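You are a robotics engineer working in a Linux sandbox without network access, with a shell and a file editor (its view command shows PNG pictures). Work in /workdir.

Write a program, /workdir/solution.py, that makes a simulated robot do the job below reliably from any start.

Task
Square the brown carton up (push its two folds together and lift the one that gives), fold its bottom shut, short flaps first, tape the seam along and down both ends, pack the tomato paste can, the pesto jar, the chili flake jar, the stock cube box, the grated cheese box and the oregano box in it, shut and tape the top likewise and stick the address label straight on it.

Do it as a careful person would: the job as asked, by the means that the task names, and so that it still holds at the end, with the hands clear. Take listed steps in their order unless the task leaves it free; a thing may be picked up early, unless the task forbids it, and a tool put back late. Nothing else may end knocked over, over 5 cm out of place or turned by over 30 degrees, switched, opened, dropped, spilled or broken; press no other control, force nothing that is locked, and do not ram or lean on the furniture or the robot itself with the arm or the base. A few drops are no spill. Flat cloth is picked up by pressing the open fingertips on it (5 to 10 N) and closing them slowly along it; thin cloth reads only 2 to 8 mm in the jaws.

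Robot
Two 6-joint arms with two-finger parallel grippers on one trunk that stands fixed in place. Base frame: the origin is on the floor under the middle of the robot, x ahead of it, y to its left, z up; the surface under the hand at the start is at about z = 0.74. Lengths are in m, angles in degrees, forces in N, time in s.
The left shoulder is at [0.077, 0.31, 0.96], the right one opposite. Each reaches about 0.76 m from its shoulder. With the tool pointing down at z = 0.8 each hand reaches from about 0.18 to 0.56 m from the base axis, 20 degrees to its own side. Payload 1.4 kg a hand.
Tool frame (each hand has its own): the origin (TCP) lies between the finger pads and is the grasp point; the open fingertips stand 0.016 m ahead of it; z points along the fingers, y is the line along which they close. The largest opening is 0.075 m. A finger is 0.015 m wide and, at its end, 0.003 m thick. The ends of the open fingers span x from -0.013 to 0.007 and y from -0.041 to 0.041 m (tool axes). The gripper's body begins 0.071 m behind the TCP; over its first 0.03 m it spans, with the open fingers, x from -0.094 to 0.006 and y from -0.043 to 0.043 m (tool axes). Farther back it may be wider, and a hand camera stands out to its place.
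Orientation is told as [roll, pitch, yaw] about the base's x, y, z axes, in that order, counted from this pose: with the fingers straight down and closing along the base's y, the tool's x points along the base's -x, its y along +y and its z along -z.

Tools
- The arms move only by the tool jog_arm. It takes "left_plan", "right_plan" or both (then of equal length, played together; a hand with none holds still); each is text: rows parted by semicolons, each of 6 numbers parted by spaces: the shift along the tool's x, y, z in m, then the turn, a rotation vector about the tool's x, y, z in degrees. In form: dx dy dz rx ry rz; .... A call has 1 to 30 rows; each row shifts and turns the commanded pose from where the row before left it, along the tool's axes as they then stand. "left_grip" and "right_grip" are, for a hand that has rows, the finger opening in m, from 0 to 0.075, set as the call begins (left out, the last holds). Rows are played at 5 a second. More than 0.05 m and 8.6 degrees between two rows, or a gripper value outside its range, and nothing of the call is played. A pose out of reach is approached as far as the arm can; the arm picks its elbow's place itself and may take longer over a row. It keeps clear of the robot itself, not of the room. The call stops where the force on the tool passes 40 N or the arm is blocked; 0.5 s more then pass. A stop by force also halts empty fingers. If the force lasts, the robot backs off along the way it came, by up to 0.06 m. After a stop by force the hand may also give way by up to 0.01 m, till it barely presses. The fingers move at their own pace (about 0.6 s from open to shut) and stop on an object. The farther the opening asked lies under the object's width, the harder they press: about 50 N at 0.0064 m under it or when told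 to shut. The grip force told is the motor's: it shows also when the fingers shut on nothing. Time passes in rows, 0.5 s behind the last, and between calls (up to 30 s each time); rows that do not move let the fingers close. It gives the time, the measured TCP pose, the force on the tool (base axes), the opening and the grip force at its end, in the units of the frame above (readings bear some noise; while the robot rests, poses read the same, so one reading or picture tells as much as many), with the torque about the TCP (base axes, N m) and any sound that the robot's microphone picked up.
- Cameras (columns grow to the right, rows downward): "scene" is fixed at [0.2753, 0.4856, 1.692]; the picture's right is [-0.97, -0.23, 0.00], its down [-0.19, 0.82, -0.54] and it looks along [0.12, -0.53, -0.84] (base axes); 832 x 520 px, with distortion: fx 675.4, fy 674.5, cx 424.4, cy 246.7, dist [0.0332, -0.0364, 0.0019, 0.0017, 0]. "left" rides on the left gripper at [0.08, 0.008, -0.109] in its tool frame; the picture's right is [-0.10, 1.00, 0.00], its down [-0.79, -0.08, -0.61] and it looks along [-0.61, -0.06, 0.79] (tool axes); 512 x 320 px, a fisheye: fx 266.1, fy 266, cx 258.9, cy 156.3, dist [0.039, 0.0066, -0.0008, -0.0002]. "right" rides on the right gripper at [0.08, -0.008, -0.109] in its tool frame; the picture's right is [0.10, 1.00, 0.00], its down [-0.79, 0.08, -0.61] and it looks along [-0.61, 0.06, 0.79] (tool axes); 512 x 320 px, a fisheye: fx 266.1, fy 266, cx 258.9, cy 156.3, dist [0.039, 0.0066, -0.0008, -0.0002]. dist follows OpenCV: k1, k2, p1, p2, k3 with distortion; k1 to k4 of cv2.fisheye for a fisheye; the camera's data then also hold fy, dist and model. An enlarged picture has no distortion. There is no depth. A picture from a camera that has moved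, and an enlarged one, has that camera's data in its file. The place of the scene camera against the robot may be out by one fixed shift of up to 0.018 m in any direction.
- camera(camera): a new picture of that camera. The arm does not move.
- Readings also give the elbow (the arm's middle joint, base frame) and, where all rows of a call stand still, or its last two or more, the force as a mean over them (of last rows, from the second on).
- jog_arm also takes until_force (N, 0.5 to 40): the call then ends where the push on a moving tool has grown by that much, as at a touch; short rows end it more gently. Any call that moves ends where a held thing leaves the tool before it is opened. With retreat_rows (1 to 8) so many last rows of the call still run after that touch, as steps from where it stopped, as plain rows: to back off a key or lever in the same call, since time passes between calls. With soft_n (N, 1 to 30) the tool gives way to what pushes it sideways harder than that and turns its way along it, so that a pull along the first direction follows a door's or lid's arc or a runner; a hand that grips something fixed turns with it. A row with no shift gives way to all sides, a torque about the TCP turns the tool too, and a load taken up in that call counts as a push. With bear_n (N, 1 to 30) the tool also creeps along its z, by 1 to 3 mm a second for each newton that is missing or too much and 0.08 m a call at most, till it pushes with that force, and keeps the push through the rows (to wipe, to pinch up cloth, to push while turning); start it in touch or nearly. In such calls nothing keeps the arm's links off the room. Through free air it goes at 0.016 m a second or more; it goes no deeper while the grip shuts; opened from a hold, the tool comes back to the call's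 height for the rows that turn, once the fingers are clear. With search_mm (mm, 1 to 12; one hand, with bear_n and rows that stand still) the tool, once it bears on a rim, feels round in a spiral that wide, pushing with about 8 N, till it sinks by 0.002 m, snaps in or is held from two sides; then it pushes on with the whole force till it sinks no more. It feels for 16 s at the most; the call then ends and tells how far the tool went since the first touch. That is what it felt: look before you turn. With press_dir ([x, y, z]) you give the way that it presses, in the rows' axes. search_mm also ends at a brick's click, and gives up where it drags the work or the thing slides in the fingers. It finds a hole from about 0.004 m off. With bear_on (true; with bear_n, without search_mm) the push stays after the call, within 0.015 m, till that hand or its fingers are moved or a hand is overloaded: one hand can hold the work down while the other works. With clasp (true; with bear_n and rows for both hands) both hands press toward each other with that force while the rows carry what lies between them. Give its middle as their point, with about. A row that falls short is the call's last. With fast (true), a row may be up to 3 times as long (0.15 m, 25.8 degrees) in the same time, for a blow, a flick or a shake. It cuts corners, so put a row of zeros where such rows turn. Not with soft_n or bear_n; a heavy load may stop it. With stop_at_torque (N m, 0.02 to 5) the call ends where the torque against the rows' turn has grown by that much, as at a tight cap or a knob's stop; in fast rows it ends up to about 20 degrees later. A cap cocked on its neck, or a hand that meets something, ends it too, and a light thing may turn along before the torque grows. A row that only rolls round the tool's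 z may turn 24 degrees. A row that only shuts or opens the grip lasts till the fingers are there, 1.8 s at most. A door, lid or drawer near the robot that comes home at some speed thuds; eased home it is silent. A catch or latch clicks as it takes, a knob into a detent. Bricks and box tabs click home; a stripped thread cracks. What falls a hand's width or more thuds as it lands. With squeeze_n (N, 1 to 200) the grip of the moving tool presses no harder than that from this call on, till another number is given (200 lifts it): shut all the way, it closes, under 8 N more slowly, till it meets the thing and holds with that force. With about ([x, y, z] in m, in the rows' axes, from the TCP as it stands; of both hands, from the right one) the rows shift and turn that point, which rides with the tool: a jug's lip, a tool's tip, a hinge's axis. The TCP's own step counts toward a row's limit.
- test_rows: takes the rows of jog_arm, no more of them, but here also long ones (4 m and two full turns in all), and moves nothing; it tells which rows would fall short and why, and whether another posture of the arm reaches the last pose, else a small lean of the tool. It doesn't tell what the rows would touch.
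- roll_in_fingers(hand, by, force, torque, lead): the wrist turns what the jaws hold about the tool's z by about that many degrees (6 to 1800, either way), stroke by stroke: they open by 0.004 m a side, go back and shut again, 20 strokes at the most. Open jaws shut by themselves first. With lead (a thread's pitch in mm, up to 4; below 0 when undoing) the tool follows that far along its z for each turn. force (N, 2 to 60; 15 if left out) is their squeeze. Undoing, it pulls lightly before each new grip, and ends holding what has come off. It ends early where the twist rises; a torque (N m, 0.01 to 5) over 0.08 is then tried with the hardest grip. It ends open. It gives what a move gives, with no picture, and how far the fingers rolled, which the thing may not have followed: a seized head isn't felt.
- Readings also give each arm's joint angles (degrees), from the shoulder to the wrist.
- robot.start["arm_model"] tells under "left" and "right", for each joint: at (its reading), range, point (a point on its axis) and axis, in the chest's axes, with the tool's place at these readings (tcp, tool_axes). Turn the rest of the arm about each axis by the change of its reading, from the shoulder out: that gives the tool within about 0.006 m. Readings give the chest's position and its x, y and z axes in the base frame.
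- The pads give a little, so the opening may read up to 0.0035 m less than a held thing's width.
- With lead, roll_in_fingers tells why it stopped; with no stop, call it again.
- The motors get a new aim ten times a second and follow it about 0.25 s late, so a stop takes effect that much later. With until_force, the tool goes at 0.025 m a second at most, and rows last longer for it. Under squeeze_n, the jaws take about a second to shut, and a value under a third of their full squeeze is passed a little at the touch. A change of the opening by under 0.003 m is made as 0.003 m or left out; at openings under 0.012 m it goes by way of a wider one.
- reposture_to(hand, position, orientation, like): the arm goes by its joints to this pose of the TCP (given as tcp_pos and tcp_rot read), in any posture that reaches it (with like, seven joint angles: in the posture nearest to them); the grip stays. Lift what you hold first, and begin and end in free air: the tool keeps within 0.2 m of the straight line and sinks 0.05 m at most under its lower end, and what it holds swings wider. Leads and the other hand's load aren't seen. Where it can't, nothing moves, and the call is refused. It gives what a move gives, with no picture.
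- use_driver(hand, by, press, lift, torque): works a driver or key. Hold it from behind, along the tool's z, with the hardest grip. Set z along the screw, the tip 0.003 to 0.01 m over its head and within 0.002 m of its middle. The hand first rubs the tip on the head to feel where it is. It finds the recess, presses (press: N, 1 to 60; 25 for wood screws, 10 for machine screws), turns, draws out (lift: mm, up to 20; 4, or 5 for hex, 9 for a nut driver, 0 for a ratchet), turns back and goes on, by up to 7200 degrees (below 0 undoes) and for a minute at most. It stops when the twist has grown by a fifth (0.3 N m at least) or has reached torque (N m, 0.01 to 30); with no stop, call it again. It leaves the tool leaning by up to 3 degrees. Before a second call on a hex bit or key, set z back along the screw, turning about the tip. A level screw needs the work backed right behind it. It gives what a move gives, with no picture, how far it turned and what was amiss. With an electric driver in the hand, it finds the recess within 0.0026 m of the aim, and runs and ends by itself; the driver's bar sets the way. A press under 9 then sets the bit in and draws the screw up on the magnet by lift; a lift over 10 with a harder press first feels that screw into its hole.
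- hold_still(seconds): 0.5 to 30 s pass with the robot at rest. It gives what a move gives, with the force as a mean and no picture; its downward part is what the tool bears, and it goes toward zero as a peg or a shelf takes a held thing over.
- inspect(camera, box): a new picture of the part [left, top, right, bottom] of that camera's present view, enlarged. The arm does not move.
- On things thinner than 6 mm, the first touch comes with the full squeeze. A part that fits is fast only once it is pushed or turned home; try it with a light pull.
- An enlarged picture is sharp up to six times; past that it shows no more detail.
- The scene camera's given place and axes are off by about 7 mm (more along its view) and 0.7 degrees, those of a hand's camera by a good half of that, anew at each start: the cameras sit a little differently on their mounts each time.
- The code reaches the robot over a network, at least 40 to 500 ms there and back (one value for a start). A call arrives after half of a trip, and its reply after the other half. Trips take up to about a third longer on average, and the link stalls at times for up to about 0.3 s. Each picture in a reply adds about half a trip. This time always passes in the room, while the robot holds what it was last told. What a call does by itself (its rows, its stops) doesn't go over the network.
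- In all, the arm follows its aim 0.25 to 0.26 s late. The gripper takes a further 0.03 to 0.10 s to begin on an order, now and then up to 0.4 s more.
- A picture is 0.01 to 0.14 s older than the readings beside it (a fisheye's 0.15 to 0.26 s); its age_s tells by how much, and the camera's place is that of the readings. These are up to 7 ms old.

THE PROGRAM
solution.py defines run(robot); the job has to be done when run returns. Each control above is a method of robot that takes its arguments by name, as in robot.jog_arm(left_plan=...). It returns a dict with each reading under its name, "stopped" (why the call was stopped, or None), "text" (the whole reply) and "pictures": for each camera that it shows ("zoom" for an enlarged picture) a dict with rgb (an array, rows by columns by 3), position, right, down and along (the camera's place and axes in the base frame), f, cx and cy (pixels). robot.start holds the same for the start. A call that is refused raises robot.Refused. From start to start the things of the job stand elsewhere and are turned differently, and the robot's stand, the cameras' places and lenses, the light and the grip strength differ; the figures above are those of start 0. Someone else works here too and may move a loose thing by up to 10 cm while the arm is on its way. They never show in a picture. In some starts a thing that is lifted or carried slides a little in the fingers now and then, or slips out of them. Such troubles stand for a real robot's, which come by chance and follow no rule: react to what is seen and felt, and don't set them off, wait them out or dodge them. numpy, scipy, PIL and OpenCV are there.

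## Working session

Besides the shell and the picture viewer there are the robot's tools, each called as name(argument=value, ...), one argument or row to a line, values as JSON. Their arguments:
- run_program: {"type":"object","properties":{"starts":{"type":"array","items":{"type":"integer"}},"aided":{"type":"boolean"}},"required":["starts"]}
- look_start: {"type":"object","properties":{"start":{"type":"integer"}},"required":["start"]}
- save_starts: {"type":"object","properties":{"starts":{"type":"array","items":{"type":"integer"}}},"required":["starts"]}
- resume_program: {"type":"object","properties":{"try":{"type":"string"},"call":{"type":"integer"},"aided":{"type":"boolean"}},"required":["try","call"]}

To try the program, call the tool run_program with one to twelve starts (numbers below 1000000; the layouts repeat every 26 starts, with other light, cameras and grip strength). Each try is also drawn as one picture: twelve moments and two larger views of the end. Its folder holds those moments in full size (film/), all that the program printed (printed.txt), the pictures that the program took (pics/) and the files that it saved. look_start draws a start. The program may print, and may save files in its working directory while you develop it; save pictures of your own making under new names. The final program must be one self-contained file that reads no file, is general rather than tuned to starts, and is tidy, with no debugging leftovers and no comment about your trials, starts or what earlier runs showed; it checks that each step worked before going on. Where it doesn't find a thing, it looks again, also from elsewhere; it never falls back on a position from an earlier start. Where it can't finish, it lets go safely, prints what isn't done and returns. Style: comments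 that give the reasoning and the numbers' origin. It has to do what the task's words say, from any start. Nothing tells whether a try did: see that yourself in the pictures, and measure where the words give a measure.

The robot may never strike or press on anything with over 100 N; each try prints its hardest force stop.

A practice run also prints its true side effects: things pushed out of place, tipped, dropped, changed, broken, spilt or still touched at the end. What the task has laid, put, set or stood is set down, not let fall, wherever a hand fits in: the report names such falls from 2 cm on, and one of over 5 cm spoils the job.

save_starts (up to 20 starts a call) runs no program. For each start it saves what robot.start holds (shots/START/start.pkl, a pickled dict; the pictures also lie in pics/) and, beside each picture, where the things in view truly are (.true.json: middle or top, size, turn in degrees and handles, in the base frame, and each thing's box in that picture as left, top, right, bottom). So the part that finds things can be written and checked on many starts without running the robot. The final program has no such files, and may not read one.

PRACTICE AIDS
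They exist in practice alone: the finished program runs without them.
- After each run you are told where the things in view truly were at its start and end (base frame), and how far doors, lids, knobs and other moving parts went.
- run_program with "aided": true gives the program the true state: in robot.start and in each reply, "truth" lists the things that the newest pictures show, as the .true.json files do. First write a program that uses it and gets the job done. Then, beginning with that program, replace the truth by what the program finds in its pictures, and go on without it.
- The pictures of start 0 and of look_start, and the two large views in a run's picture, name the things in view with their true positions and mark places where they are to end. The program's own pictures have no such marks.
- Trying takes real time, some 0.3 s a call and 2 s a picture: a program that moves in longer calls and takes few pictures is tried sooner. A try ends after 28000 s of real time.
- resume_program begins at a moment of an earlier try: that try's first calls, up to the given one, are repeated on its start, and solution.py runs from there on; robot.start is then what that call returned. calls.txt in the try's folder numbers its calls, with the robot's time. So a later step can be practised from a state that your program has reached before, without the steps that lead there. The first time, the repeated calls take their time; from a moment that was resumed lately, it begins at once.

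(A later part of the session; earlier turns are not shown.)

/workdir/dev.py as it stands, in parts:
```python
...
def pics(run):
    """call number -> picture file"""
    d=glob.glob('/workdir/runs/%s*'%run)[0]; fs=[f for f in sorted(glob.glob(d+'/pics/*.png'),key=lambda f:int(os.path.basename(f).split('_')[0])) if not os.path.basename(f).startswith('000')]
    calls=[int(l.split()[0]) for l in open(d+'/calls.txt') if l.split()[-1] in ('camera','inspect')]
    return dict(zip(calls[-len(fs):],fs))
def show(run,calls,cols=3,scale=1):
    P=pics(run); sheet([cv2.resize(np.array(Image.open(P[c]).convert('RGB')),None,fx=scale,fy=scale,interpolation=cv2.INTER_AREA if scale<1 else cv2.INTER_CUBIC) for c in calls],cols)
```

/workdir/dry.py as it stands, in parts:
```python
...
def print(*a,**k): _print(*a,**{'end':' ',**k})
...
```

```bash
cd /workdir && sed -n '105,172p' src/job.py; cat dev.py | head -60
```

```text
        walls = np.vstack([apply(F, half * CORNERS) for F, half in carton.panels[::3]])
        return (walls[:, 0].min() - self.table_edge + (0.005, 0.025, 0.005, 0.05)[carton.turns]) / 0.015

    def look(self, hand, points, count=1, direction=-Z, distance=0.3, earlier=()):
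        """Pictures from `count` places that between them show the points, above all those not yet well seen."""
        arm, views = self.arms[hand], []
        for _ in range(count):
            wanted = np.ones(len(points))
            for view in [*earlier, *views]:
                near = np.linalg.norm(points - view.T[:3, 3], axis=1) < 1.4 * distance
                wanted *= np.where(near & view.shows(points), 0.3, 1)
            aside = 0.3 * rot(Z, 137 * (len(earlier) + len(views))) @ X * bool(earlier or views)
            self.travel({hand: vantage(arm, points, wanted, unit(direction) + aside, distance, self.everything(),
                                       self.arms[OTHER[hand]].balls())}, {hand: OPEN}, rest=2)
            views.append(self.bot.picture(hand))
            views[-1].screens = self.carton.panels if self.carton else []
        return views

    def search(self, hand, name, views, points, finder, enough):
        """What the finder finds in the views; if it is not clearly there, look from elsewhere and add to them."""
        for more in (0, 1, 1, 2):
            views += self.look(hand, points, more, earlier=views)
            score, found = finder()
            if isinstance(found, np.ndarray): trace('found', self, name, score, found)  #D
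            if score > enough:
                return found
        raise Trouble('the %s is not to be seen' % name)

    def seek(self, hand, name, views, parts, low, high, angles=(0,), enough=0.3):
        return self.search(hand, name, views, area(low, high, parts[0][0][0][2, 3]),
                           lambda: find(views, parts, low, high, angles, cell=0.003), enough)

    def look_at_carton(self, *guesses):
        """See with the empty hands how the carton stands, in one of the ways guessed; the first is the likeliest."""
        guesses, views, hands = guesses or [self.carton], [], [h for h in HANDS if self.arms[h].load is None]
        # Where a hand stands, the carton is not.
        both = np.vstack([arm.balls() for arm in self.arms.values()])
        obstacles = self.around() + [panel for guess in guesses for panel in guess.panels if clearance(both, [panel]) > 0]
        points = np.vstack([guess.corners for guess in guesses])
        self.park(*(h for h in HANDS if h not in hands))
        for ahead, distance, enough in ((0.35, 0.38, 0.72), (0.9, 0.44, 0.66), (0.0, 0.32, 0.55)):
            goals, avoid = {}, np.array([(*guesses[0].middle[:2], z, 0.01) for z in (0.95, 1.0, 1.05, 1.1, 1.15)])
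            avoid = np.vstack([avoid] + [self.arms[h].balls() for h in HANDS if h not in hands])
            for hand in hands:
                goals[hand] = vantage(self.arms[hand], points, np.ones(len(points)), (ahead, -0.8 * SIDE[hand], -1), distance, obstacles, avoid)
                avoid = np.vstack([avoid, self.arms[hand].balls(goals[hand], OPEN)])
            self.bot.travel(goals, obstacles, {h: OPEN for h in hands}, rest=2)
            views += [self.bot.picture(hand) for hand in hands]
            fits = [fit_carton(views, guess) for guess in guesses]
            _, share, carton = max(fits, key=lambda fit: fit[0] + 10 * (fit is fits[0]))
            trace('carton', self, fits, views)  #D
            if share > enough and len(views) > 1:
                self.carton = carton
                return
        raise Trouble('the carton does not stand in any way that was foreseen')

    def places(self, liked, turns=0):
        """The carton at places that have room for it, the nearest to one of the liked ones first."""
        grid = np.array(list(itertools.product(np.arange(self.table_edge + 0.05, 0.61, 0.02), np.arange(-0.24, 0.13, 0.03), range(-24, 43, 6))))
        scale = vec(1, 0.7, 0.003)
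        cost = cdist(grid * scale, np.array(liked) * scale).min(1) + 0.15 * np.linalg.norm((grid - self.carton.place) * scale, axis=1)
        offered = np.zeros((0, 3))
        for place in grid[np.argsort(cost)]:
            # Near neighbours of a place that did not do are skipped, or the search would get nowhere.
            if cdist([place * scale], offered).min(initial=1) > 0.012 + 0.002 * len(offered):
                carton = max((self.carton.at(place + y * Y, turns) for y in (0, 0.012, -0.012)), key=lambda c: min(self.room(c), 1))
                if self.footing(carton) > AMPLE and self.room(carton) > AMPLE:
                    offered = np.vstack([offered, place * scale])
import sys, os, json, pickle, glob
sys.path.insert(0,'/workdir')
exec(open('/workdir/src/kin.py').read()); exec(open('/workdir/src/cam.py').read())
for _f in ('shape','fit','body','bot','see','find'): exec(open(f'/workdir/src/{_f}.py').read())
from PIL import Image, ImageDraw
from tools_montage import montage
np.set_printoptions(precision=4,suppress=True,linewidth=170)
def loadview(f):
    d=json.load(open(f[:-4]+'.json')); d['rgb']=np.array(Image.open(f).convert('RGB')); return View(d)
def q6(r,h):
    q=r[h+'_joint angles']; return np.array(q[:2]+q[3:])
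def truth0(s):
    T={}
    for c in ('scene','left','right'):
        for t in json.load(open(f'/workdir/shots/{s%26}/pics/000_{c}.true.json'))['things']: T[t['name']]=t
    return T
def last(n=1):
    return sorted(glob.glob('/workdir/runs/*'),key=lambda f:int(os.path.basename(f).split('_')[0]))[-n]

def overlay(V,cam,boxes,scale=1):
    im=cv2.resize(V.rgb,None,fx=scale,fy=scale,interpolation=cv2.INTER_CUBIC).copy()
    o,l,px,n=outline(V,cam,boxes,0.005)
    for p in px: cv2.circle(im,tuple(np.rint((p+0.5)*scale-0.5).astype(int)),1,(0,255,0),-1)
    return im
def sheet(ims,cols,out='/workdir/tmp/m.png'):
    h=max(i.shape[0] for i in ims); w=max(i.shape[1] for i in ims); rows=-(-len(ims)//cols)
    S=np.zeros((rows*h,cols*w,3),np.uint8)
    for k,i in enumerate(ims): S[k//cols*h:k//cols*h+i.shape[0],k%cols*w:k%cols*w+i.shape[1]]=i
    Image.fromarray(S).save(out)
CAL={**pickle.load(open('/workdir/tmp/cal_a.pkl','rb')),**pickle.load(open('/workdir/tmp/cal_b.pkl','rb'))}
def views_of(n):
    d=glob.glob('/workdir/runs/07[89]_start%d'%n)[0]; out={}; arms={}
    for h in HANDS: A=arms[h]=Arm.__new__(Arm); A.hand=h; A.error,A.mount=CAL[n][h]
    for k,vs in pickle.load(open(d+'/views.pkl','rb')).items():
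        out[k]=[]
        for a in vs:
            V=View.__new__(View); V.__dict__.update(a); V.screens=[]; V.smooth=cv2.GaussianBlur(V.rgb.astype(np.float32),(0,0),0.7); out[k].append(V)
            if V.hand:
                V.old=V.T; V.T=arms[V.hand].camera(V.q)
                if k.endswith('zoom'): W=out[k[:-5]][-1]; V.T=W.T@inv(W.old)@V.old
    return out,json.load(open(d+'/truth.json'))
DATA=[n for n in range(25) if n not in (7,23,14,24)]
def kept(run,n):
    f=glob.glob('/workdir/runs/%s*/views_%04d_*.pkl'%(run,n))[0]; vs,T=pickle.load(open(f,'rb')); out=[]
    for a in vs:
        V=View.__new__(View); V.__dict__.update(a); V.screens=[]; V.smooth=cv2.GaussianBlur(V.rgb.astype(np.float32),(0,0),0.7); out.append(V)
    return out,T
def pics(run):
    """call number -> picture file"""
    d=glob.glob('/workdir/runs/%s*'%run)[0]; fs=[f for f in sorted(glob.glob(d+'/pics/*.png'),key=lambda f:int(os.path.basename(f).split('_')[0])) if not os.path.basename(f).startswith('000')]
    calls=[int(l.split()[0]) for l in open(d+'/calls.txt') if l.split()[-1] in ('camera','inspect')]
    return dict(zip(calls[-len(fs):],fs))
def show(run,calls,cols=3,scale=1):
    P=pics(run); sheet([cv2.resize(np.array(Image.open(P[c]).convert('RGB')),None,fx=scale,fy=scale,interpolation=cv2.INTER_AREA if scale<1 else cv2.INTER_CUBIC) for c in calls],cols)
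```

```bash
cd /workdir && python3 -c "
from dev import *
P=pics('102_start69'); cs=[c for c in P if 367<c<372 or 388<c<393 or 382<c<388]; print(cs); show('102_start69',cs[:6],3,0.8)"; cat src/find.py
```

```text
[369, 383, 385, 387, 390]


# Colours as the cameras show them: log red / green, log blue / green and log green, then the spread of each.
RED, WHITE, DARK, WOOD = (1.15, -0.27, 4, 0.35, 0.3, 1), (0.08, -0.1, 5.4, 0.13, 0.15, 0.4), (0.1, -0.05, 4.1, 0.15, 0.15, 0.5), \
    (0.27, -0.47, 5.05, 0.1, 0.18, 0.5)
YELLOW, GREEN, ORANGE, BLUE = (0.15, -1.2, 5.4, 0.15, 0.55, 0.4), (-0.34, -0.55, 4.7, 0.2, 0.25, 0.6), \
    (0.46, -1.15, 5.05, 0.16, 0.4, 0.4), (-0.1, 0.45, 4.3, 0.2, 0.3, 0.9)
METAL, CLOTH = (0.18, -0.2, 5.2, 0.2, 0.25, 0.6), (-0.6, 0.15, 4.8, 0.25, 0.2, 0.8)


def likeness(rgb, colour):
    r, g, b = np.moveaxis(np.log(rgb + 8), -1, 0)
    return np.exp(-0.5 * (((np.stack([r - g, b - g, g], -1) - colour[:3]) / colour[3:]) ** 2).sum(-1))


def part(x, y, top, length, width, colour=None):
    """A flat top in its thing's frame; with no width a disc, with no length a mere edge."""
    return (pose((x, y, top)), vec(length, width, 0) / 2), colour


def evidence(views, grid, height, colour):
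    """What the views agree on at that height: edges (their direction as a doubled angle) and that colour."""
    maps, weights = 0.0, 0.0
    for view in views:
        rgb, visible = grid.lay(view, height)
        gx, gy = (cv2.Sobel(np.log(rgb + 8), -1, a, b, scale=0.125) for a, b in ((0, 1), (1, 0)))
        xx, xy, yy = (gx * gx).sum(2), (gx * gy).sum(2), (gy * gy).sum(2)
        strength = xx + yy + 0.05 ** 2
        away = np.linalg.norm(grid.xy - view.T[:2, 3], axis=2) ** 2 + (view.T[2, 3] - height) ** 2
        weight = cv2.erode(visible.astype(np.uint8), None) * (view.T[2, 3] - height) / away ** 2
        maps = maps + weight * np.array([(xx - yy) / strength, 2 * xy / strength, likeness(rgb, colour) if colour else 0 * xx])
        weights = weights + weight
    return (maps / (weights + 1.0)).astype(np.float32)


def find(views, parts, low, high, angles=(0,), taken=(), cell=0.002):
    """Score (edges times colour, 1 at best) and pose of a thing whose origin lies between low and high."""
    size = max(np.linalg.norm(T[:2, 3]) + np.linalg.norm(half) for (T, half), _ in parts) + 2 * cell
    grid, n = Grid(np.subtract(low, size), np.add(high, size), cell), int(size / cell)
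    maps = [evidence(views, grid, T[2, 3], colour) for (T, _), colour in parts]
    allowed = np.all((grid.xy >= low) & (grid.xy <= high), -1)
    if taken:
        spots = np.column_stack([grid.xy.reshape(-1, 2), np.tile([TABLE + 0.01, 0], (allowed.size, 1))])
        allowed &= distances(spots, taken).reshape(allowed.shape) > 0.012
    best = (-np.inf, None)
    for angle in angles:
        score = 0.0
        for ((T, half), colour), layers in zip(parts, maps):
            points, out = ring(half, cell / 2)
            cells = np.rint((points + T[:3, 3]) @ rot(Z, angle)[:2].T / cell).astype(int) + n
            doubled = 2 * (np.arctan2(out[:, 1], out[:, 0]) + math.radians(angle))
            kernels = np.zeros((3, 2 * n + 1, 2 * n + 1), np.float32)
            for kernel, values in zip(kernels, (np.cos(doubled), np.sin(doubled))):
                np.add.at(kernel, tuple(cells.T), values / len(cells))
            cv2.fillConvexPoly(kernels[2], cv2.convexHull(cells[:, ::-1].astype(np.int32)), 1)
            kernels[2] /= kernels[2].sum()
            cosines, sines, filled = (cv2.filter2D(m, -1, k) for m, k in zip(layers, kernels))
            score = score + (cosines + sines) * (np.sqrt(np.abs(filled)) if colour else 1) / len(parts)
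        i = np.unravel_index(np.argmax(np.where(allowed, score, -np.inf)), allowed.shape)
        best = max(best, (score[i], pose((*grid.xy[i], 0), rot(Z, angle))), key=first)
    return best


def refine(views, parts, T):
    """The pose fitted to the tops' edges (its z is how much higher they lie), and the share of edges found."""
    def moved(x):
        return pose(T[:3, 3] + x[:3], rot(Z, x[3]) @ T[:3, :3])

    x, hits, counts = fit_outline(views, lambda x: ([(moved(x) @ F, half) for (F, half), _ in parts], [v.T for v in views]),
                               np.zeros(4), (0.004, 0.004, 0.003, 4), (4, 3), any_edge, rims)
    return moved(x), max(hits / counts)
```

View /workdir/tmp/m.png

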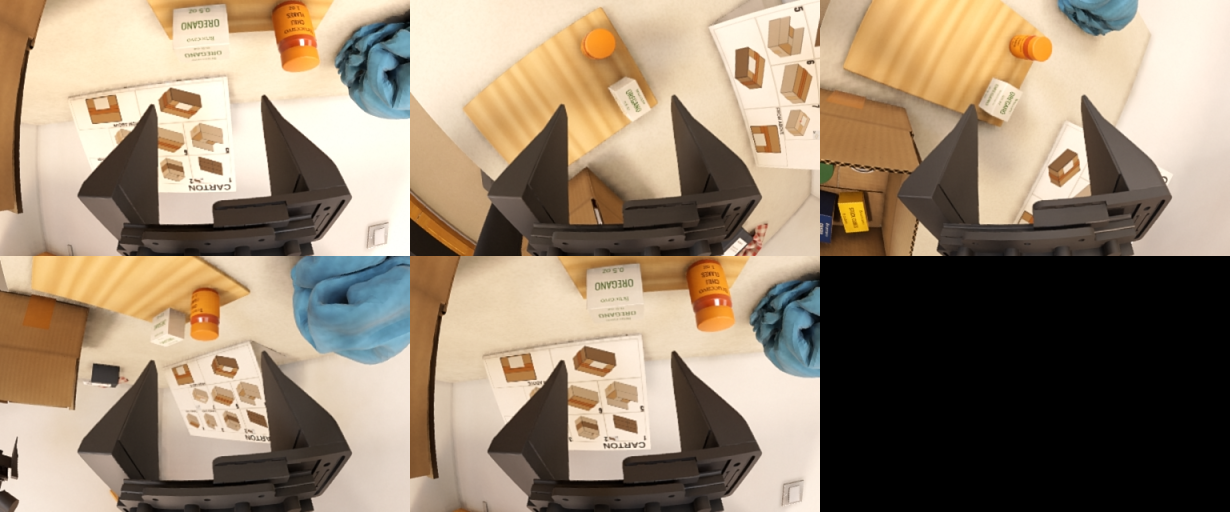

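```bash
cd /workdir && cat src/turn.py && cat src/plan.py
```

```text
# By the way the carton rests: how far above its middle the fingertips take it to slide it, and their squeeze.
SLIDES = {1: (-0.02, 8), 2: (-0.03, 10), 3: (0.0, 14)}


def clasp(job, carton, frames, spot, squeeze):
    """Take the end walls between the fingertips, at `spot` from the middle, and lead the carton through the poses."""
    bot, keys = job.bot, {}
    yield job.room(carton, frames[1:]) + 0.5
    held = spot @ carton.T[:3, :3]
    boxes = [carton_panels(T, carton.shear, carton.flaps) for T in frames]
    for hand in (RIGHT, LEFT):
        touches = [Touch(apply(T, held + SIDE[hand] * HALF[0] * X), -SIDE[hand] * T[:3, 0], -SIDE[hand] * squeeze * T[:3, 0],
                         panels, T[:3, :3] @ frames[0][:3, :3].T) for T, panels in zip(frames, boxes)]
        # Fingers that point straight at a wall skid off it; slanted by 42 degrees or more they hold.
        keys[hand], merit = fingertip_keys(job.arms[hand], touches, job.around(), (0.0, 0.3, 0.6), slant=(42, 90))
        yield merit
    yield
    out = {h: SIDE[h] * carton.along for h in HANDS}
    job.travel({h: eased(keys[h][0], 0.016 * out[h]).T for h in HANDS}, {h: 0.0 for h in HANDS})
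    # The walls lean by some millimetres, so close in till the two tips together lag behind their aims.
    for depth in np.arange(0.0, 0.025, 0.005):
        bot.move({h: [eased(keys[h][0], -depth * out[h])] for h in HANDS}, step=0.005)
        felt = {h: job.arms[h].miss(keys[h][0]) @ out[h] for h in HANDS}
        if sum(felt.values()) + 2 * depth > 0.007:
            break
    else:
        raise Trouble('the fingertips met no carton')
    trace('note', job, 'felt', felt)  #D
    keys = {h: [Key(shifted(k.T, felt[h] * SIDE[h] * T[:3, 0]), k.force, k.at) for k, T in zip(keys[h], frames)] for h in HANDS}
    bot.move({h: keys[h][:1] for h in HANDS})
    for i in range(1, len(frames), 4):
        bot.move({h: keys[h][i:i + 4] for h in HANDS}, step=0.012, turn=4)
        trace('spy', job)  #D
        tips = [apply(job.arms[h].tool(), keys[h][0].at) for h in HANDS]
        if np.linalg.norm(tips[0] - tips[1]) < LENGTH - 0.03:
            raise Trouble('the carton has slipped from the fingertips')
    bot.move({h: [eased(keys[h][-1]), eased(keys[h][-1], 0.016 * SIDE[h] * frames[-1][:3, 0])] for h in HANDS}, step=0.008)


def flap_grip(panels, hand, end, slant, aside):
    """A key that pinches a short flap `aside` from the middle of its edge, the fingers slanted within its plane."""
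    F = panels[3 * WALLS.index(hand) + (3 + end) // 2][0]
    normal = -SIDE[hand] * end * F[:3, 1]
    return key_at(apply(F, (SIDE[hand] * aside, 0, FLAP / 2 - 0.019)), rot(normal, -slant) @ axes(-F[:3, 2], y=normal), TIP)


def drawn_back(key):
    return eased(key, -0.036 * key.T[:3, 2])


def pinch_keys(job, hand, end, moments):
    """The best pinch to keep while the panels go through these moments: its merit and its keys."""
    arm, best = job.arms[hand], (-9.0, None)
    grips = list(itertools.product(range(-30, 49, 6), (-0.045, -0.02, 0.02, 0.045)))
    for grip in sorted(grips, key=lambda grip: -arm.margin(flap_grip(moments[2], hand, end, *grip))):
        keys = [flap_grip(panels, hand, end, *grip) for panels in moments]
        probes = list(zip([drawn_back(keys[0]), drawn_back(keys[-1])] + keys[::2], [moments[0], moments[-1]] + moments[::2]))
        merit = 1.0
        for key, panels in probes:
            merit = min(merit, arm.margin(key) / 13)
            if merit > best[0]:
                merit = min(merit, clearance(arm.balls(key.T, 0.03), panels + job.around()) / 0.008)
            if merit <= best[0]:
                break
        best = max(best, (merit, keys), key=first)
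        if merit == 1:
            break
    return best


def by_flaps(job, carton, goal):
    """Carry the empty carton by its open short flaps, tipping it if the goal says so, and twist it square.

    Squeezed from outside, a carton with its bottom open would fold up.  The wrists cannot follow a quarter
    turn, so it goes in three stages, between which it rests on an edge and the hands take a new hold in turn.
    One hand is enough for a stage that the other cannot reach.
    """
    bot, tilt = job.bot, 90 * (goal.turns - carton.turns)
    end, stages = BOTTOM if carton.turns < 2 else TOP, []

    def state(share, lift):
        there = carton.at(carton.place + share * (goal.place - carton.place))
        T = turned(there.T, there.along, share * tilt, there.middle)
        # Twisted to 93 degrees, the walls spring back to square.
        shear = carton.shear + share * (93 - carton.shear) * carton.limp
        lowest = min(apply(F, half * CORNERS)[:, 2].min() for F, half in carton_panels(T, shear, carton.flaps))
        T = shifted(T, (TABLE + lift - lowest) * Z)
        return T, carton_panels(T, shear, carton.flaps)

    for low, high in ((0, 1 / 3), (1 / 3, 2 / 3), (2 / 3, 1)) if tilt else ((0, 1),):
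        frames, moments = map(list, zip(*(state(low + (high - low) * share, lift) for share, lift
                                          in ((0, 0), (0.1, 0.014), (0.5, 0.014), (0.97, 0.014), (1, 0)))))
        yield job.room(carton, frames[1:]) + 0.5
        pinches = {hand: pinch_keys(job, hand, end, moments) for hand in HANDS}
        merits = sorted(merit for merit, _ in pinches.values())
        yield merits[0] if high == 1 else merits[1]
        enough = merits[0] if high == 1 else min(merits[1], 0.8)
        stages.append(({hand: keys for hand, (merit, keys) in pinches.items() if merit >= enough}, moments[0]))
    yield

    def let_go(hands):
        bot.move({h: [job.arms[h].goal] for h in hands}, {h: 0.03 for h in hands}, rest=3)
        bot.move({h: [drawn_back(job.arms[h].goal)] for h in hands}, step=0.012)

    holding = []
    for keys, panels in stages:
        for hand in sorted(HANDS, key=lambda h: (h not in keys, h in holding)):
            if hand in holding:
                let_go([hand])
            if hand not in keys:
                bot.travel({hand: parked(hand)}, job.around() + panels)
                continue
            bot.travel({hand: drawn_back(keys[hand][0]).T}, job.around() + panels, {hand: 0.03})
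            bot.move({hand: keys[hand][:1]}, step=0.01)
            bot.move({hand: keys[hand][:1]}, {hand: 0.0}, rest=4)
            trace('note', job, 'pinch', hand, 1000 * job.arms[hand].gap, 1000 * job.arms[hand].miss())  #D
        holding = list(keys)
        bot.move({h: keys[h][1:] for h in holding}, step=0.012, turn=4)
        trace('spy', job)  #D
    let_go(holding)


def slide(job, carton, goal):
    if carton.shear < 45:
        return drag(job, carton, goal)
    if carton.limp:
        return by_flaps(job, carton, goal)
    height, squeeze = SLIDES[carton.turns]
    return clasp(job, carton, [blend(carton.T, goal.T, s) for s in np.linspace(0, 1, 6)], height * Z, squeeze)


def tumble(job, carton, goal):
    """Tip the carton a quarter turn away from the robot.

    The tips take it behind its middle.  As they rise, its weight turns it between them with its far lower
    edge trailing on the table; that edge swings through under the tips, and as they sink again it takes
    the carton the rest of the way.
    """
    T, u, ahead = carton.T, carton.along, carton.across
    edge = vec(*carton.place[:2], TABLE) + ahead * ((carton.corners - carton.middle) @ ahead).max()
    spot = 0.005 * Z - 0.052 * ahead
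    held, lever = spot @ T[:3, :3], edge - carton.middle - spot
    over = math.degrees(math.atan2(lever @ ahead, -lever[2]))

    def tipped(tilt, share=1.0):
        return turned(turned(T, u, tilt, edge), Z, share * (goal.place[2] - carton.place[2]), edge)

    def landing(tilt):
        return shifted(tipped(tilt), (goal.middle - tipped(90)[:3, 3]) * (1, 1, 0))

    yield (apply(landing(90) @ inv(T), [edge + s * u for s in (-HALF[0], HALF[0])])[:, 0].min() - job.table_edge) / 0.01
    swung = min(90.0, over + 27)
    way = (apply(landing(swung), held) - carton.middle - spot) * (1, 1, 0)
    frames = []
    for tilt in np.linspace(0, over, 9):
        share = np.clip((tilt - 5) / (over - 5), 0, 1)
        F = tipped(tilt, share)
        frames.append(shifted(F, (carton.middle + spot - apply(F, held)) * (1, 1, 0) + share * (way + 0.007 * Z)))
    frames.append(shifted(landing(swung), apply(frames[-1], held) - apply(landing(swung), held)))
    frames += [landing(tilt) for tilt in np.linspace(swung, 90, 1 + int((95 - swung) / 6))]
    yield from clasp(job, carton, frames + [shifted(frames[-1], -0.002 * Z)], spot, 14)


def tip_over(job, carton, liked):
    """Turn the carton a quarter turn away from the robot and set it down near one of the liked places."""
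    if carton.turns == 1:
        # Its trailing edge lets a tumbling carton be steered only so far.
        liked = [np.r_[place[0], carton.place[1:] + np.clip(place[1:] - carton.place[1:], (-0.05, -12), (0.05, 12))] for place in liked]
    way = tumble if carton.turns == 1 else by_flaps
    if way is by_flaps:
        yield rate(itertools.islice(by_flaps(job, carton, carton.at(carton.place, 1)), 2))
    merit, goal, step = best_of(((goal, way(job, carton, goal)) for goal in job.places(liked, 1)), 6)
    yield merit
    yield
    trace('note', job, 'tumble', carton.place, goal.place, merit)  #D
    job.expect(step, goal, carton.at((carton.place + goal.place) / 2), carton)


def turn_on(job, liked):
    starts = [(0.44, -0.08, 0)] if job.carton.turns == 1 else [(0.51, job.carton.place[1], 0)]
    job.do(tip_over, starts, np.array(liked, float))


def twist_square(job, carton):
    step = by_flaps(job, carton, carton)
    yield rate(step)
    yield
    job.expect(step, carton.sheared(90.0), carton)


class Touch:
    """One moment of a fingertip's push: where, which way, the force, and how the things stand then."""

    def __init__(self, point, push, force, boxes, turn=np.eye(3)):
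        self.point, self.push, self.force = np.asarray(point, float), unit(push), np.asarray(force, float)
        self.boxes, self.turn, self.avoid = boxes, turn, None


TIP_CORNERS = vec([0.007, 0.003, 0.016], [0.007, -0.003, 0.016], [-0.005, 0.003, 0.016], [-0.005, -0.003, 0.016])
# The corners of the rail plate, the back of the motor and the camera.
OUTERMOST = np.array([(x, y, -0.067, 0.013) for x in (-0.083, -0.005) for y in (-0.03, 0.03)] + [PALM[34], PALM[-1]])


def key_at(point, R, at, force=NO_FORCE, firm=NO_FORCE):
    return Key(pose(point - R @ at, R), force, at, firm)


def fingertip_keys(arm, touches, obstacles, follow=(0.0,), slant=(0, 90), near=0.012, firm=NO_FORCE):
    """Keys for the shut fingertips along the touches, and how good they are (1 is ample, under 0 fails).

    The hand may turn by a share (one of `follow`) of what the touched thing turns.  Of all orientations
    the one is taken that keeps farthest from joint limits, obstacles and the rest of the touched thing.
    """
    probes = [touches[i] for i in sorted(set(np.rint(np.linspace(0, len(touches) - 1, 6)).astype(int)))]
    turns = {(t, share): from_rotvec(share * rotvec(t.turn)) for t in touches for share in follow}

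    def keys(R, share, some):
        frames = [turns[t, share] @ R for t in some]
        at = TIP_CORNERS[np.argmax(TIP_CORNERS @ sum(F.T @ t.push for F, t in zip(frames, some)))]
        return [key_at(t.point, F, at, t.force, firm) for F, t in zip(frames, some)]

    def posture(T, touch):
        angle = np.degrees(np.arccos(np.minimum(T[..., :3, 2] @ touch.push, 1)))
        return np.min([joint_margin(inverse(arm.hand, T)) / 14, 1 + (angle - slant[0]) / 10, 1 + (slant[1] - angle) / 20], 0)

    def fit(balls, touch):
        """The hand has to fit in a cone that stands on the contact, with a fifth of the distance to spare."""
        away = np.linalg.norm(balls[:, :3] - touch.point, axis=1)
        spare = np.where(away > near, distances(balls, touch.boxes) / np.minimum(away + 1e-9, 0.1) / 0.2, 2)
        return np.minimum(spare, (distances(balls, obstacles) - 0.004) / 0.02)

    def merit(R, share, floor):
        worst = 2.0
        for key, touch in zip(keys(R, share, probes), probes):
            balls = arm.balls(key.T, 0.0)
            worst = min(worst, posture(key.T, touch), fit(balls[len(LINKS):], touch).min(),
                        clearance(balls[:len(LINKS)], touch.boxes + obstacles) / 0.03,
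                        2.0 if touch.avoid is None else (apart(balls, touch.avoid) - 0.012) / 0.02)
            if worst <= floor:
                return worst
            worst = min(worst, arm.margin(key) / 10)
        return worst

    # All orientations are first sifted at once by the joints and by the hand's outermost points.
    pool = ORIENTATIONS[ORIENTATIONS[:, :, 2] @ probes[len(probes) // 2].push > 0.1]
    shares = np.arange(len(pool)) % len(follow)
    bound = np.full(len(pool), 2.0)
    for touch in probes:
        live = np.nonzero(bound > -0.5)[0]
        R = np.array([turns[touch, share] for share in follow])[shares[live]] @ pool[live]
        T = poses(touch.point - R @ TIP, R)
        bound[live] = np.minimum(bound[live], posture(T, touch))
        T, live = T[bound[live] > -0.5], live[bound[live] > -0.5]
        places = (OUTERMOST[:, :3] @ T[:, :3, :3].transpose(0, 2, 1) + T[:, None, :3, 3]).reshape(-1, 3)
        balls = np.column_stack([places, np.tile(OUTERMOST[:, 3], len(live))])
        bound[live] = np.minimum(bound[live], fit(balls, touch).reshape(-1, len(OUTERMOST)).min(1))
    best = (-1.0, pool[0], follow[0])
    for i in np.argsort(-bound)[:400]:
        if bound[i] > best[0]:
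            best = max(best, (merit(pool[i], follow[shares[i]], best[0]), pool[i], follow[shares[i]]), key=first)
    rng = np.random.default_rng(0)
    for spread in np.linspace(9, 1.5, 70 if best[0] > -0.6 else 0):
        R = from_rotvec(rng.normal(size=3) * spread) @ best[1]
        best = max(best, (merit(R, best[2], best[0]), R, best[2]), key=first)
    return keys(*best[1:], touches), best[0]


def eased(key, shift=NO_FORCE):
    """The key without its force, and shifted."""
    return Key(shifted(key.T, shift), NO_FORCE, key.at)


def crowding(balls, solids):
    """Grows steeply as the balls near any of the solids: by 1 for each that they touch."""
    return np.exp(-np.maximum(gaps(balls, solids).min(1), -0.03) / 0.006).sum()


def strain(arm, T):
    """Likewise for the joint limits."""
    return 2 * math.exp(-max(arm.margin(T), -30) / 4)


def least(cost, limits):
    """The step within the limits (either way) that costs least."""
    limits = np.asarray(limits, float)
    return limits * minimize(lambda u: math.log(cost(u * limits) + 0.01 * (1 + u @ u)), np.zeros(len(limits)), method='L-BFGS-B',
                             bounds=[(-1, 1)] * len(limits), options={'maxiter': 6, 'maxls': 4, 'ftol': 0.003, 'eps': 0.02}).x


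def way_up(arm, T, gap, load, solids, rise, slant=0.0):
    """Poses from T upward, 0.02 m apart, each swerving and turning a little to where there is most room.

    With a slant of 1 the way leads back along the fingers.
    """
    way, drift = [T], -0.02 * slant * T[:2, 2] / max(-T[2, 2], 0.7)
    while way[-1][2, 3] < T[2, 3] + rise:
        def step(x):
            return pose(way[-1][:3, 3] + (*(x[:2] + drift), 0.02), from_rotvec(x[2:]) @ way[-1][:3, :3])

        way.append(step(least(lambda x: crowding(arm_balls(arm.hand, step(x), gap, load), solids) + strain(arm, step(x)),
                              (0.01, 0.01, 6, 6, 6))))
    return way
```

```bash
cd /workdir && cat src/bot.py; cat dry.py | head -70
```

```text
class Trouble(Exception):
    """A step did not work out; the message says what was seen or felt."""


STIFFNESS = vec(400, 400, 400, 12, 12, 12)      # N m per rad, command against reading
FLEX = vec(0, 0.05, 0.03, 0.5, 0.5, 0.3)        # degrees per N m, reading against the true joint
GIVE = np.degrees(1 / STIFFNESS) + FLEX
# What calibration may find: six joint offsets (degrees); shift (m) and turn (degrees) of the whole arm,
# counted at the fingertips in a middle posture, where the readings are best; the same of the camera
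# on the hand.  Means and spreads come from pictures of things whose places were known.
ERROR_MEAN = vec(0, 0.15, -0.2, 0.5, 0, 0, 0.002, 0.0014, 0.0044, 0, -0.4, 0, 0.0005, -0.002, 0.0015, -0.3, 0, 0)
ERROR_SPREAD = vec(0.5, 0.6, 0.6, 2.7, 1.5, 2.2, 0.002, 0.002, 0.0012, 0.3, 0.4, 0.1, 0.003, 0.003, 0.004, 0.35, 0.25, 0.25)
JOINT_STEP = vec(2.5, 2.5, 2.5, 4, 4, 8)        # degrees that move the hand by about 15 mm
NO_FORCE = NO_SHIFT = np.zeros(3)


def small_pose(x):
    return pose(x[:3], from_rotvec(x[3:6]))


def read_pose(reply, hand):
    return pose(reply[hand + '_tcp_pos'], rpy_to_axes(reply[hand + '_tcp_rot']))


@functools.lru_cache(16)
def shoulder(hand, error):
    middle = pose((0.42, 0.28 * SIDE[hand], 0.88), DOWN)
    return pose(middle[:3, 3]) @ small_pose(error[6:12]) @ pose(-forward(hand, inverse(hand, middle) + error[:6])[:3, 3])


class Key:
    """A true tool pose, with the force the tool is to exert there at the point `at` (tool frame).

    Along `firm`, the normal of a surface that does not yield, that surface sets the place.
    """

    def __init__(self, T, force=NO_FORCE, at=TIP, firm=NO_FORCE):
        self.T, self.force, self.at, self.firm = T, np.asarray(force, float), np.asarray(at, float), firm

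    def towards(self, other, s):
        """The way to another key, on which the point `at` goes straight."""
        R = blend(self.T, other.T, s)[:3, :3]
        point = (1 - s) * apply(self.T, other.at) + s * apply(other.T, other.at)
        return Key(pose(point - R @ other.at, R), self.force + s * (other.force - self.force), other.at)


class Arm:
    """Turns motor readings into true poses and wished poses into motor commands."""

    def __init__(self, hand, start):
        self.hand, self.error = hand, ERROR_MEAN.copy()
        self.lens = View(start['pictures'][hand])
        self.lens.hide(carried(hand_balls(OPEN), read_pose(start, hand)))
        self.mount = inv(read_pose(start, hand)) @ self.lens.T
        self.q = self.aim = inverse(hand, read_pose(start, hand))
        self.gap = self.grip = OPEN
        self.load, self.weight = None, None     # what it holds: balls, and (newtons, place), tool frame
        self.goal = Key(self.tool())

    def bent(self):
        """The readings plus what the links yield to their weight and to the load the motors hold."""
        return self.q + FLEX * (weight_torques(self.hand, self.q) + STIFFNESS * np.radians(self.q - self.aim))

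    def tool(self, q=None, error=None):
        error = self.error if error is None else error
        return shoulder(self.hand, tuple(error)) @ forward(self.hand, (self.bent() if q is None else q) + error[:6])

    def camera(self, q=None, error=None):
        error = self.error if error is None else error
        return self.tool(q, error) @ self.mount @ small_pose(error[12:])

    def command(self, key):
        """Motor angles for a key: the soft joints are aimed beyond it by what the forces bend them."""
        q = inverse(self.hand, inv(shoulder(self.hand, tuple(self.error))) @ key.T)
        torque = jacobian(self.hand, q, apply(key.T, key.at))[:3].T @ key.force if key.force.any() else np.zeros(6)
        if self.weight:
            torque += self.weight[0] * jacobian(self.hand, q, apply(key.T, self.weight[1]))[2]
        return q - self.error[:6] - FLEX * weight_torques(self.hand, q) + GIVE * torque

    def margin(self, key):
        """Degrees left to the arm's limits; each 2 mm left to the robot's body count as one."""
        q = self.command(key if isinstance(key, Key) else Key(key))
        margin = joint_margin(q)
        if margin < 0:
            return margin
        frames, T = link_frames(self.hand, q)
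        return min(margin, 500 * body_room(np.vstack([link_balls(self.hand, frames), carried(hand_balls(0.04), T)])) + 1)

    def miss(self, key=None):
        """Where the tool's point is, counted from where the key wants it."""
        key = key or self.goal
        return apply(self.tool(), key.at) - apply(key.T, key.at)

    def holds(self, width):
        """Whether the fingers stand on something that wide; the pads give by up to 3.5 mm."""
        return -0.005 < self.gap - width < 0.003

    def balls(self, T=None, gap=None):
        return arm_balls(self.hand, self.goal.T if T is None else T, self.gap if gap is None else gap, self.load)


class Bot:
    """Both arms: moves given as true poses, and pictures with their true cameras."""

    def __init__(self, robot):
        self.robot, self.reply = robot, robot.start
        self.arms = {h: Arm(h, robot.start) for h in HANDS}

    def call(self, name, **arguments):
        reply = getattr(self.robot, name)(**arguments)
        if 'left_tcp_pos' in reply:
            self.reply = reply
            for hand, arm in self.arms.items():
                arm.q, arm.gap = inverse(hand, read_pose(reply, hand)), reply[hand + '_finger_gap']
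        return reply

    def picture(self, camera, reply=None):
        view = View((reply or self.call('camera', camera=camera))['pictures'][camera])
        view.hand = camera if camera in HANDS else None
        if view.hand:
            view.q = self.arms[camera].bent()
            view.T = self.arms[camera].camera()
        view.hide(np.vstack([arm.balls(arm.tool()) for arm in self.arms.values()]))
        return view

    def play(self, aims, grips=None, **options):
        """Send motor angles, one set a row; raises Trouble if the arms are stopped."""
        for hand, grip in (grips or {}).items():
            self.arms[hand].grip = grip
            options[hand + '_grip'] = grip
        for first in range(0, max(map(len, aims.values())), 30):
            for hand, rows in aims.items():
                poses = [forward(hand, q) for q in [self.arms[hand].aim] + rows[first:first + 30]]
                steps = [inv(a) @ b for a, b in zip(poses, poses[1:])]
                options[hand + '_plan'] = ';'.join('%.6f %.6f %.6f %.4f %.4f %.4f' % (*D[:3, 3], *rotvec(D[:3, :3]))
                                                   for D in steps)
            reply = self.call('jog_arm', **options)
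            stopped = reply['stopped'] or next((name for name in reply if 'out of reach' in name), None)
            for hand, rows in aims.items():
                self.arms[hand].aim = rows[first:first + 30][-1]
            if stopped:
                self.regain(*aims)
                raise Trouble(stopped)

    def regain(self, *hands):
        """After a stop the robot's command is no longer known; set it anew to where the arm stands."""
        for hand in hands:
            arm, reading = self.arms[hand], self.reply
            arm.aim = arm.q
            try:
                self.call('reposture_to', hand=hand, position=reading[hand + '_tcp_pos'],
                          orientation=reading[hand + '_tcp_rot'], like=reading[hand + '_joint angles'])
            except self.robot.Refused:
                pass
            arm.goal = Key(arm.tool())

    def follow(self, aims, grips=None, step=0.045, turn=8.0, rest=0, **options):
        """Go through motor angles by the joints, in as many rows as step (m) and turn (degrees) ask."""
        count = max(map(len, aims.values()))
        ways = {h: [self.arms[h].aim] + q + [q[-1]] * (count - len(q)) for h, q in aims.items()}
        rows = {h: [] for h in ways}
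        for i in range(count):
            n = 1
            while True:
                parts = {h: np.linspace(w[i], w[i + 1], n + 1) for h, w in ways.items()}
                worst = max(stride(forward(h, a), forward(h, b), step, turn)
                            for h, p in parts.items() for a, b in zip(p, p[1:]))
                if worst <= 1:
                    break
                n = max(n + 1, int(n * worst))
            for h in rows:
                rows[h] += list(parts[h][1:])
        self.play({h: r + r[-1:] * rest for h, r in rows.items()}, grips, **options)

    def move(self, paths, grips=None, step=0.02, turn=6.0, rest=0, **options):
        """Go straight from key to key, both hands in step."""
        count = max(map(len, paths.values()))
        keys = {h: [self.arms[h].goal] + [k if isinstance(k, Key) else Key(k) for k in p + p[-1:] * (count - len(p))]
                for h, p in paths.items()}
        aims = {h: [] for h in keys}
        for i in range(count):
            n = math.ceil(max(max(stride(k[i].T, k[i + 1].T, step, turn),
                                  np.linalg.norm(k[i + 1].force - k[i].force) / 4, 1) for k in keys.values()) - 1e-6)
            for h, k in keys.items():
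                for j in range(n):
                    key = k[i].towards(k[i + 1], (j + 1) / n)
                    if self.arms[h].margin(key) < 0.2:
                        raise Trouble('the %s hand cannot reach %s' % (h, np.round(key.T[:3, 3], 2)))
                    aims[h].append(self.arms[h].command(key))
        for h, k in keys.items():
            self.arms[h].goal = k[-1]
        self.follow(aims, grips, rest=rest, **options)

    def steer(self, paths, gain=0.8, limit=0.025, step=0.02):
        """Go key by key, and aim each beyond its place by what the ones before were missed.

        A newton more than reckoned bends a wrist by up to 5 mm at the fingertip; this takes it out again.
        """
        trims = {h: np.zeros(3) for h in paths}
        for keys in zip(*paths.values()):
            self.move({h: [Key(shifted(k.T, trims[h]), k.force, k.at)] for h, k in zip(paths, keys)}, step=step)
            for hand, key in zip(paths, keys):
                miss = self.arms[hand].miss(key)
                if np.linalg.norm(miss) > 0.032:
                    raise Trouble('the %s hand is held up at %s' % (hand, np.round(apply(key.T, key.at), 2)))
                trim = trims[hand] - gain * miss
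                trim -= key.firm * (key.firm @ trim)
                trims[hand] = trim * min(1.0, limit / (np.linalg.norm(trim) + 1e-9))
            trace('steer', self, paths, keys)  #D

    def travel(self, goals, obstacles, grips=None, room=0.025, rest=0):
        """Go by the joints to far poses, round the obstacles and the other arm."""
        ways = {h: self.route(h, T, obstacles, room, (grips or {}).get(h)) for h, T in goals.items()}
        if len(goals) == 2 and not (all(ways.values()) and self.pass_each_other(ways)):
            for hand in sorted(goals, key=lambda h: ways[h] is None):
                self.travel({hand: goals[hand]}, obstacles, grips and {h: grips[h] for h in grips if h == hand}, room, rest)
            return
        for hand, way in ways.items():
            if way is None:
                raise Trouble('no free way for the %s hand to %s' % (hand, np.round(goals[hand][:3, 3], 2)))
        for hand, T in goals.items():
            self.arms[hand].goal = Key(T)
        self.follow({h: [self.arms[h].command(Key(T)) for T in w[1:]] for h, w in ways.items()}, grips, rest=rest)

    def pass_each_other(self, ways):
        count = max(map(len, ways.values()))
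        padded = {h: w + w[-1:] * (count - len(w)) for h, w in ways.items()}
        for i in range(count - 1):
            legs = [[self.arms[h].balls(forward(h, q)) for q in np.linspace(inverse(h, w[i]), inverse(h, w[i + 1]), 12)]
                    for h, w in padded.items()]
            if min(apart(a, b) for a, b in zip(*legs)) < 0.02:
                return False
        return True

    def route(self, hand, goal, obstacles, room, grip=None):
        """Poses to pass through, or None.  Near its ends a way may be as tight as those ends are."""
        arm, other = self.arms[hand], self.arms[OTHER[hand]].balls()
        start, gap = arm.goal.T, max(arm.gap, grip or 0)
        if arm.margin(goal) < 0.5:
            return None

        def free(T):
            balls = arm.balls(T, gap)
            return min(clearance(balls, obstacles), apart(balls, other) - 0.01, body_room(balls) + 0.015)

        ends = [(T[:3, 3], free(T)) for T in (start, goal)]

        def is_open(q):
            T = forward(hand, q)
            return free(T) >= min([room] + [c - 0.002 + 0.1 * np.linalg.norm(T[:3, 3] - p) for p, c in ends])

        def grow(tree, target):
            """Lead the way that ends nearest to the target on towards it; tells whether it got there."""
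            way = min(tree, key=lambda w: np.linalg.norm((w[-1] - target) / JOINT_STEP))
            leg = joint_leg(way[-1], target)[1:]
            reached = list(itertools.takewhile(is_open, leg))
            if reached and arm.margin(forward(hand, reached[-1])) > 1:
                tree.append(way + reached[-1:])
                return len(reached) == len(leg)

        def shortest(way):
            skips = (i for i in range(len(way) - 1, 1, -1) if all(map(is_open, joint_leg(way[0], way[i]))))
            return way[:1] + shortest(way[next(skips, 1):]) if len(way) > 2 else way

        # Two trees of ways grow from the ends till they can be joined: at first each climbs to where there is
        # most room, then they branch by chance, mostly near their ends or an easy posture.
        rng, trees = np.random.default_rng(0), ([[inverse(hand, start)]], [[inverse(hand, goal)]])
        if all(map(is_open, joint_leg(trees[0][0][0], trees[1][0][0]))):
            return [start, goal]
        climbed = [start, goal]
        for attempt in range(900):
            side = attempt % 2
            near, far = trees[side], trees[1 - side]
            if attempt < 16:
                climbed[side] = way_up(arm, climbed[side], gap, arm.load, obstacles, 0.015)[-1]
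                target = inverse(hand, climbed[side])
            else:
                around = near[rng.integers(len(near))][-1] if rng.random() < 0.7 else inverse(hand, parked(hand))
                target = np.clip(around + rng.normal(size=6) * JOINT_STEP * rng.choice((2, 6)), Q_LOW + 6, Q_HIGH - 6)
            grow(near, target)
            if grow(far, near[-1][-1]):
                way = shortest((near[-1] + far[-1][-2::-1])[::1 - 2 * side])
                return [start] + [forward(hand, q) for q in way[1:-1]] + [goal]
        return None

    def close(self, hand, gap):
        """Shut the fingers to that gap.  The jolt of a first touch may halt them; then they go on from there."""
        try:
            self.move({hand: [self.arms[hand].goal]}, {hand: gap}, rest=2)
        except Trouble:
            self.move({hand: [self.arms[hand].goal]}, {hand: gap}, rest=2)

    def wait(self, seconds):
        self.call('hold_still', seconds=seconds)


def parked(hand):
    return pose([0.3, 0.42 * SIDE[hand], 1.06], rot(Z, 10 * SIDE[hand]) @ rot(Y, -30) @ DOWN)


def stride(A, B, step, turn):
    """How many rows of that size lie between two poses."""
    D = inv(A) @ B
    return max(np.linalg.norm(D[:3, 3]) / step, np.linalg.norm(rotvec(D[:3, :3])) / turn)


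def joint_leg(a, b):
    return np.linspace(a, b, int(max(np.abs(b - a) / JOINT_STEP)) + 2)
# dry run header: the real steps, routes and reach checks, with no robot and all sensing taken as fine
import re
_src=open('/workdir/off.py').read()
SENSED=['the fingertips met no carton','a fingertip has missed its fold','neither fold gives','the carton has slipped','the fingers have missed']
def _open(f):
    s=open(f).read()
    for m in SENSED: s=re.sub(r"raise Trouble\('%s.*"%m,'pass',s)
    return s
exec(_src.replace("compile(open(f'/workdir/src/{_f}.py').read()","compile(_open(f'/workdir/src/{_f}.py')"))
def _follow(self,aims,grips=None,*a,**k):
    for h,g in (grips or {}).items(): self.arms[h].grip=self.arms[h].gap=g
    for h,q in aims.items(): self.arms[h].aim=q[-1]
    self.n=getattr(self,'n',0)+1
Bot.follow=_follow; Bot.wait=lambda s,t:None; Bot.picture=lambda s,*a:type("V",(),{})()
_tool=Arm.tool
Arm.tool=lambda self,q=None,error=None: self.goal.T if q is None and hasattr(self,'goal') else _tool(self,q,error)
Arm.holds=lambda s,w:True
def fit_carton(views,guess,*a): return 99,0.9,guess
find_gun=find_label=find_goods=lambda *a:None
def glance(views,name,solid,reach): return solid[0]
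def label_near(views,edge,*a): return 1,edge
def find(*a): return 1,None
_look=Job.look
Job.look=lambda s,h,p,count=1,*a,**k:_look(s,h,p,1,*a,**k)
_play=Bot.follow
def _f2(self,aims,grips=None,*a,**k):
    _play(self,aims,grips)
    for h,g in (grips or {}).items():
        if g==0 and k.get('squeeze_n'): self.arms[h].gap=0.022 if h==RIGHT else 0.045
Bot.follow=_f2
NOTE={'slide','tumble'}
def trace(what,job,*a):
    if what=='note' and a[0]=='restage': print('RS',a[1][:4],'%.1f %.1f;'%a[2:]); return
    if what=='note' and a[0] in('slot','other slot'): print('%.1f'%a[1]); return
    if what=='note' and a[0] in('over','label seen'): return
    if what=='note' and (a[0] in NOTE or len(a)==3 and isinstance(a[2],float) and np.shape(a[1])==(3,)):
        print(*['(%d,%d,%d)'%tuple(np.rint(x*[100,100,1])) if isinstance(x,np.ndarray) else '%.2f'%x if isinstance(x,float) else x[:6] for x in (a[0],a[-2],a[-1])],end='; ')
_print=print
def print(*a,**k): _print(*a,**{'end':' ',**k})
def through(job,a=1,b=99):
    job.bot.robot.Refused=KeyError; del_=job.things.pop('clutter',None)
    for i,(name,done,attempt) in list(enumerate(stages(job)))[a:b+1]:
        if not accomplish(job,done,attempt): print('GAVE UP',name); return
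def dry(steps,layouts=None):
    for n in (layouts or [int(a) for a in sys.argv[2:]] or LAY)[int(sys.argv[1])::2]:
        job=lay(n); t0=time.time(); print(n)
        for h,arm in job.arms.items(): arm.goal=Key(parked(h))
        try: steps(job)
        except Trouble as t: print('TROUBLE',t)
        except Exception: import traceback; print(' | '.join(l.strip()[:110] for l in traceback.format_exc().splitlines() if '^' not in l)[-330:])
        print('%.0fs'%(time.time()-t0),end='\n',flush=True)
import pickle,glob,types
class _U(pickle.Unpickler):
    def persistent_load(self,p): return globals()[p[2:]]
def ck(run,stage):
    for f in glob.glob('/workdir/runs/%s/ck_*.pkl'%run):
        job=_U(open(f,'rb')).load()
        if job.stage==stage:
            job.bot.robot=types.SimpleNamespace(Refused=KeyError); job.__dict__.setdefault('taken',None); job.__dict__.setdefault('fall',None); job.packed={n:(F if isinstance(F,tuple) else (F,half_of(n))) for n,F in job.packed.items()}; return job
```

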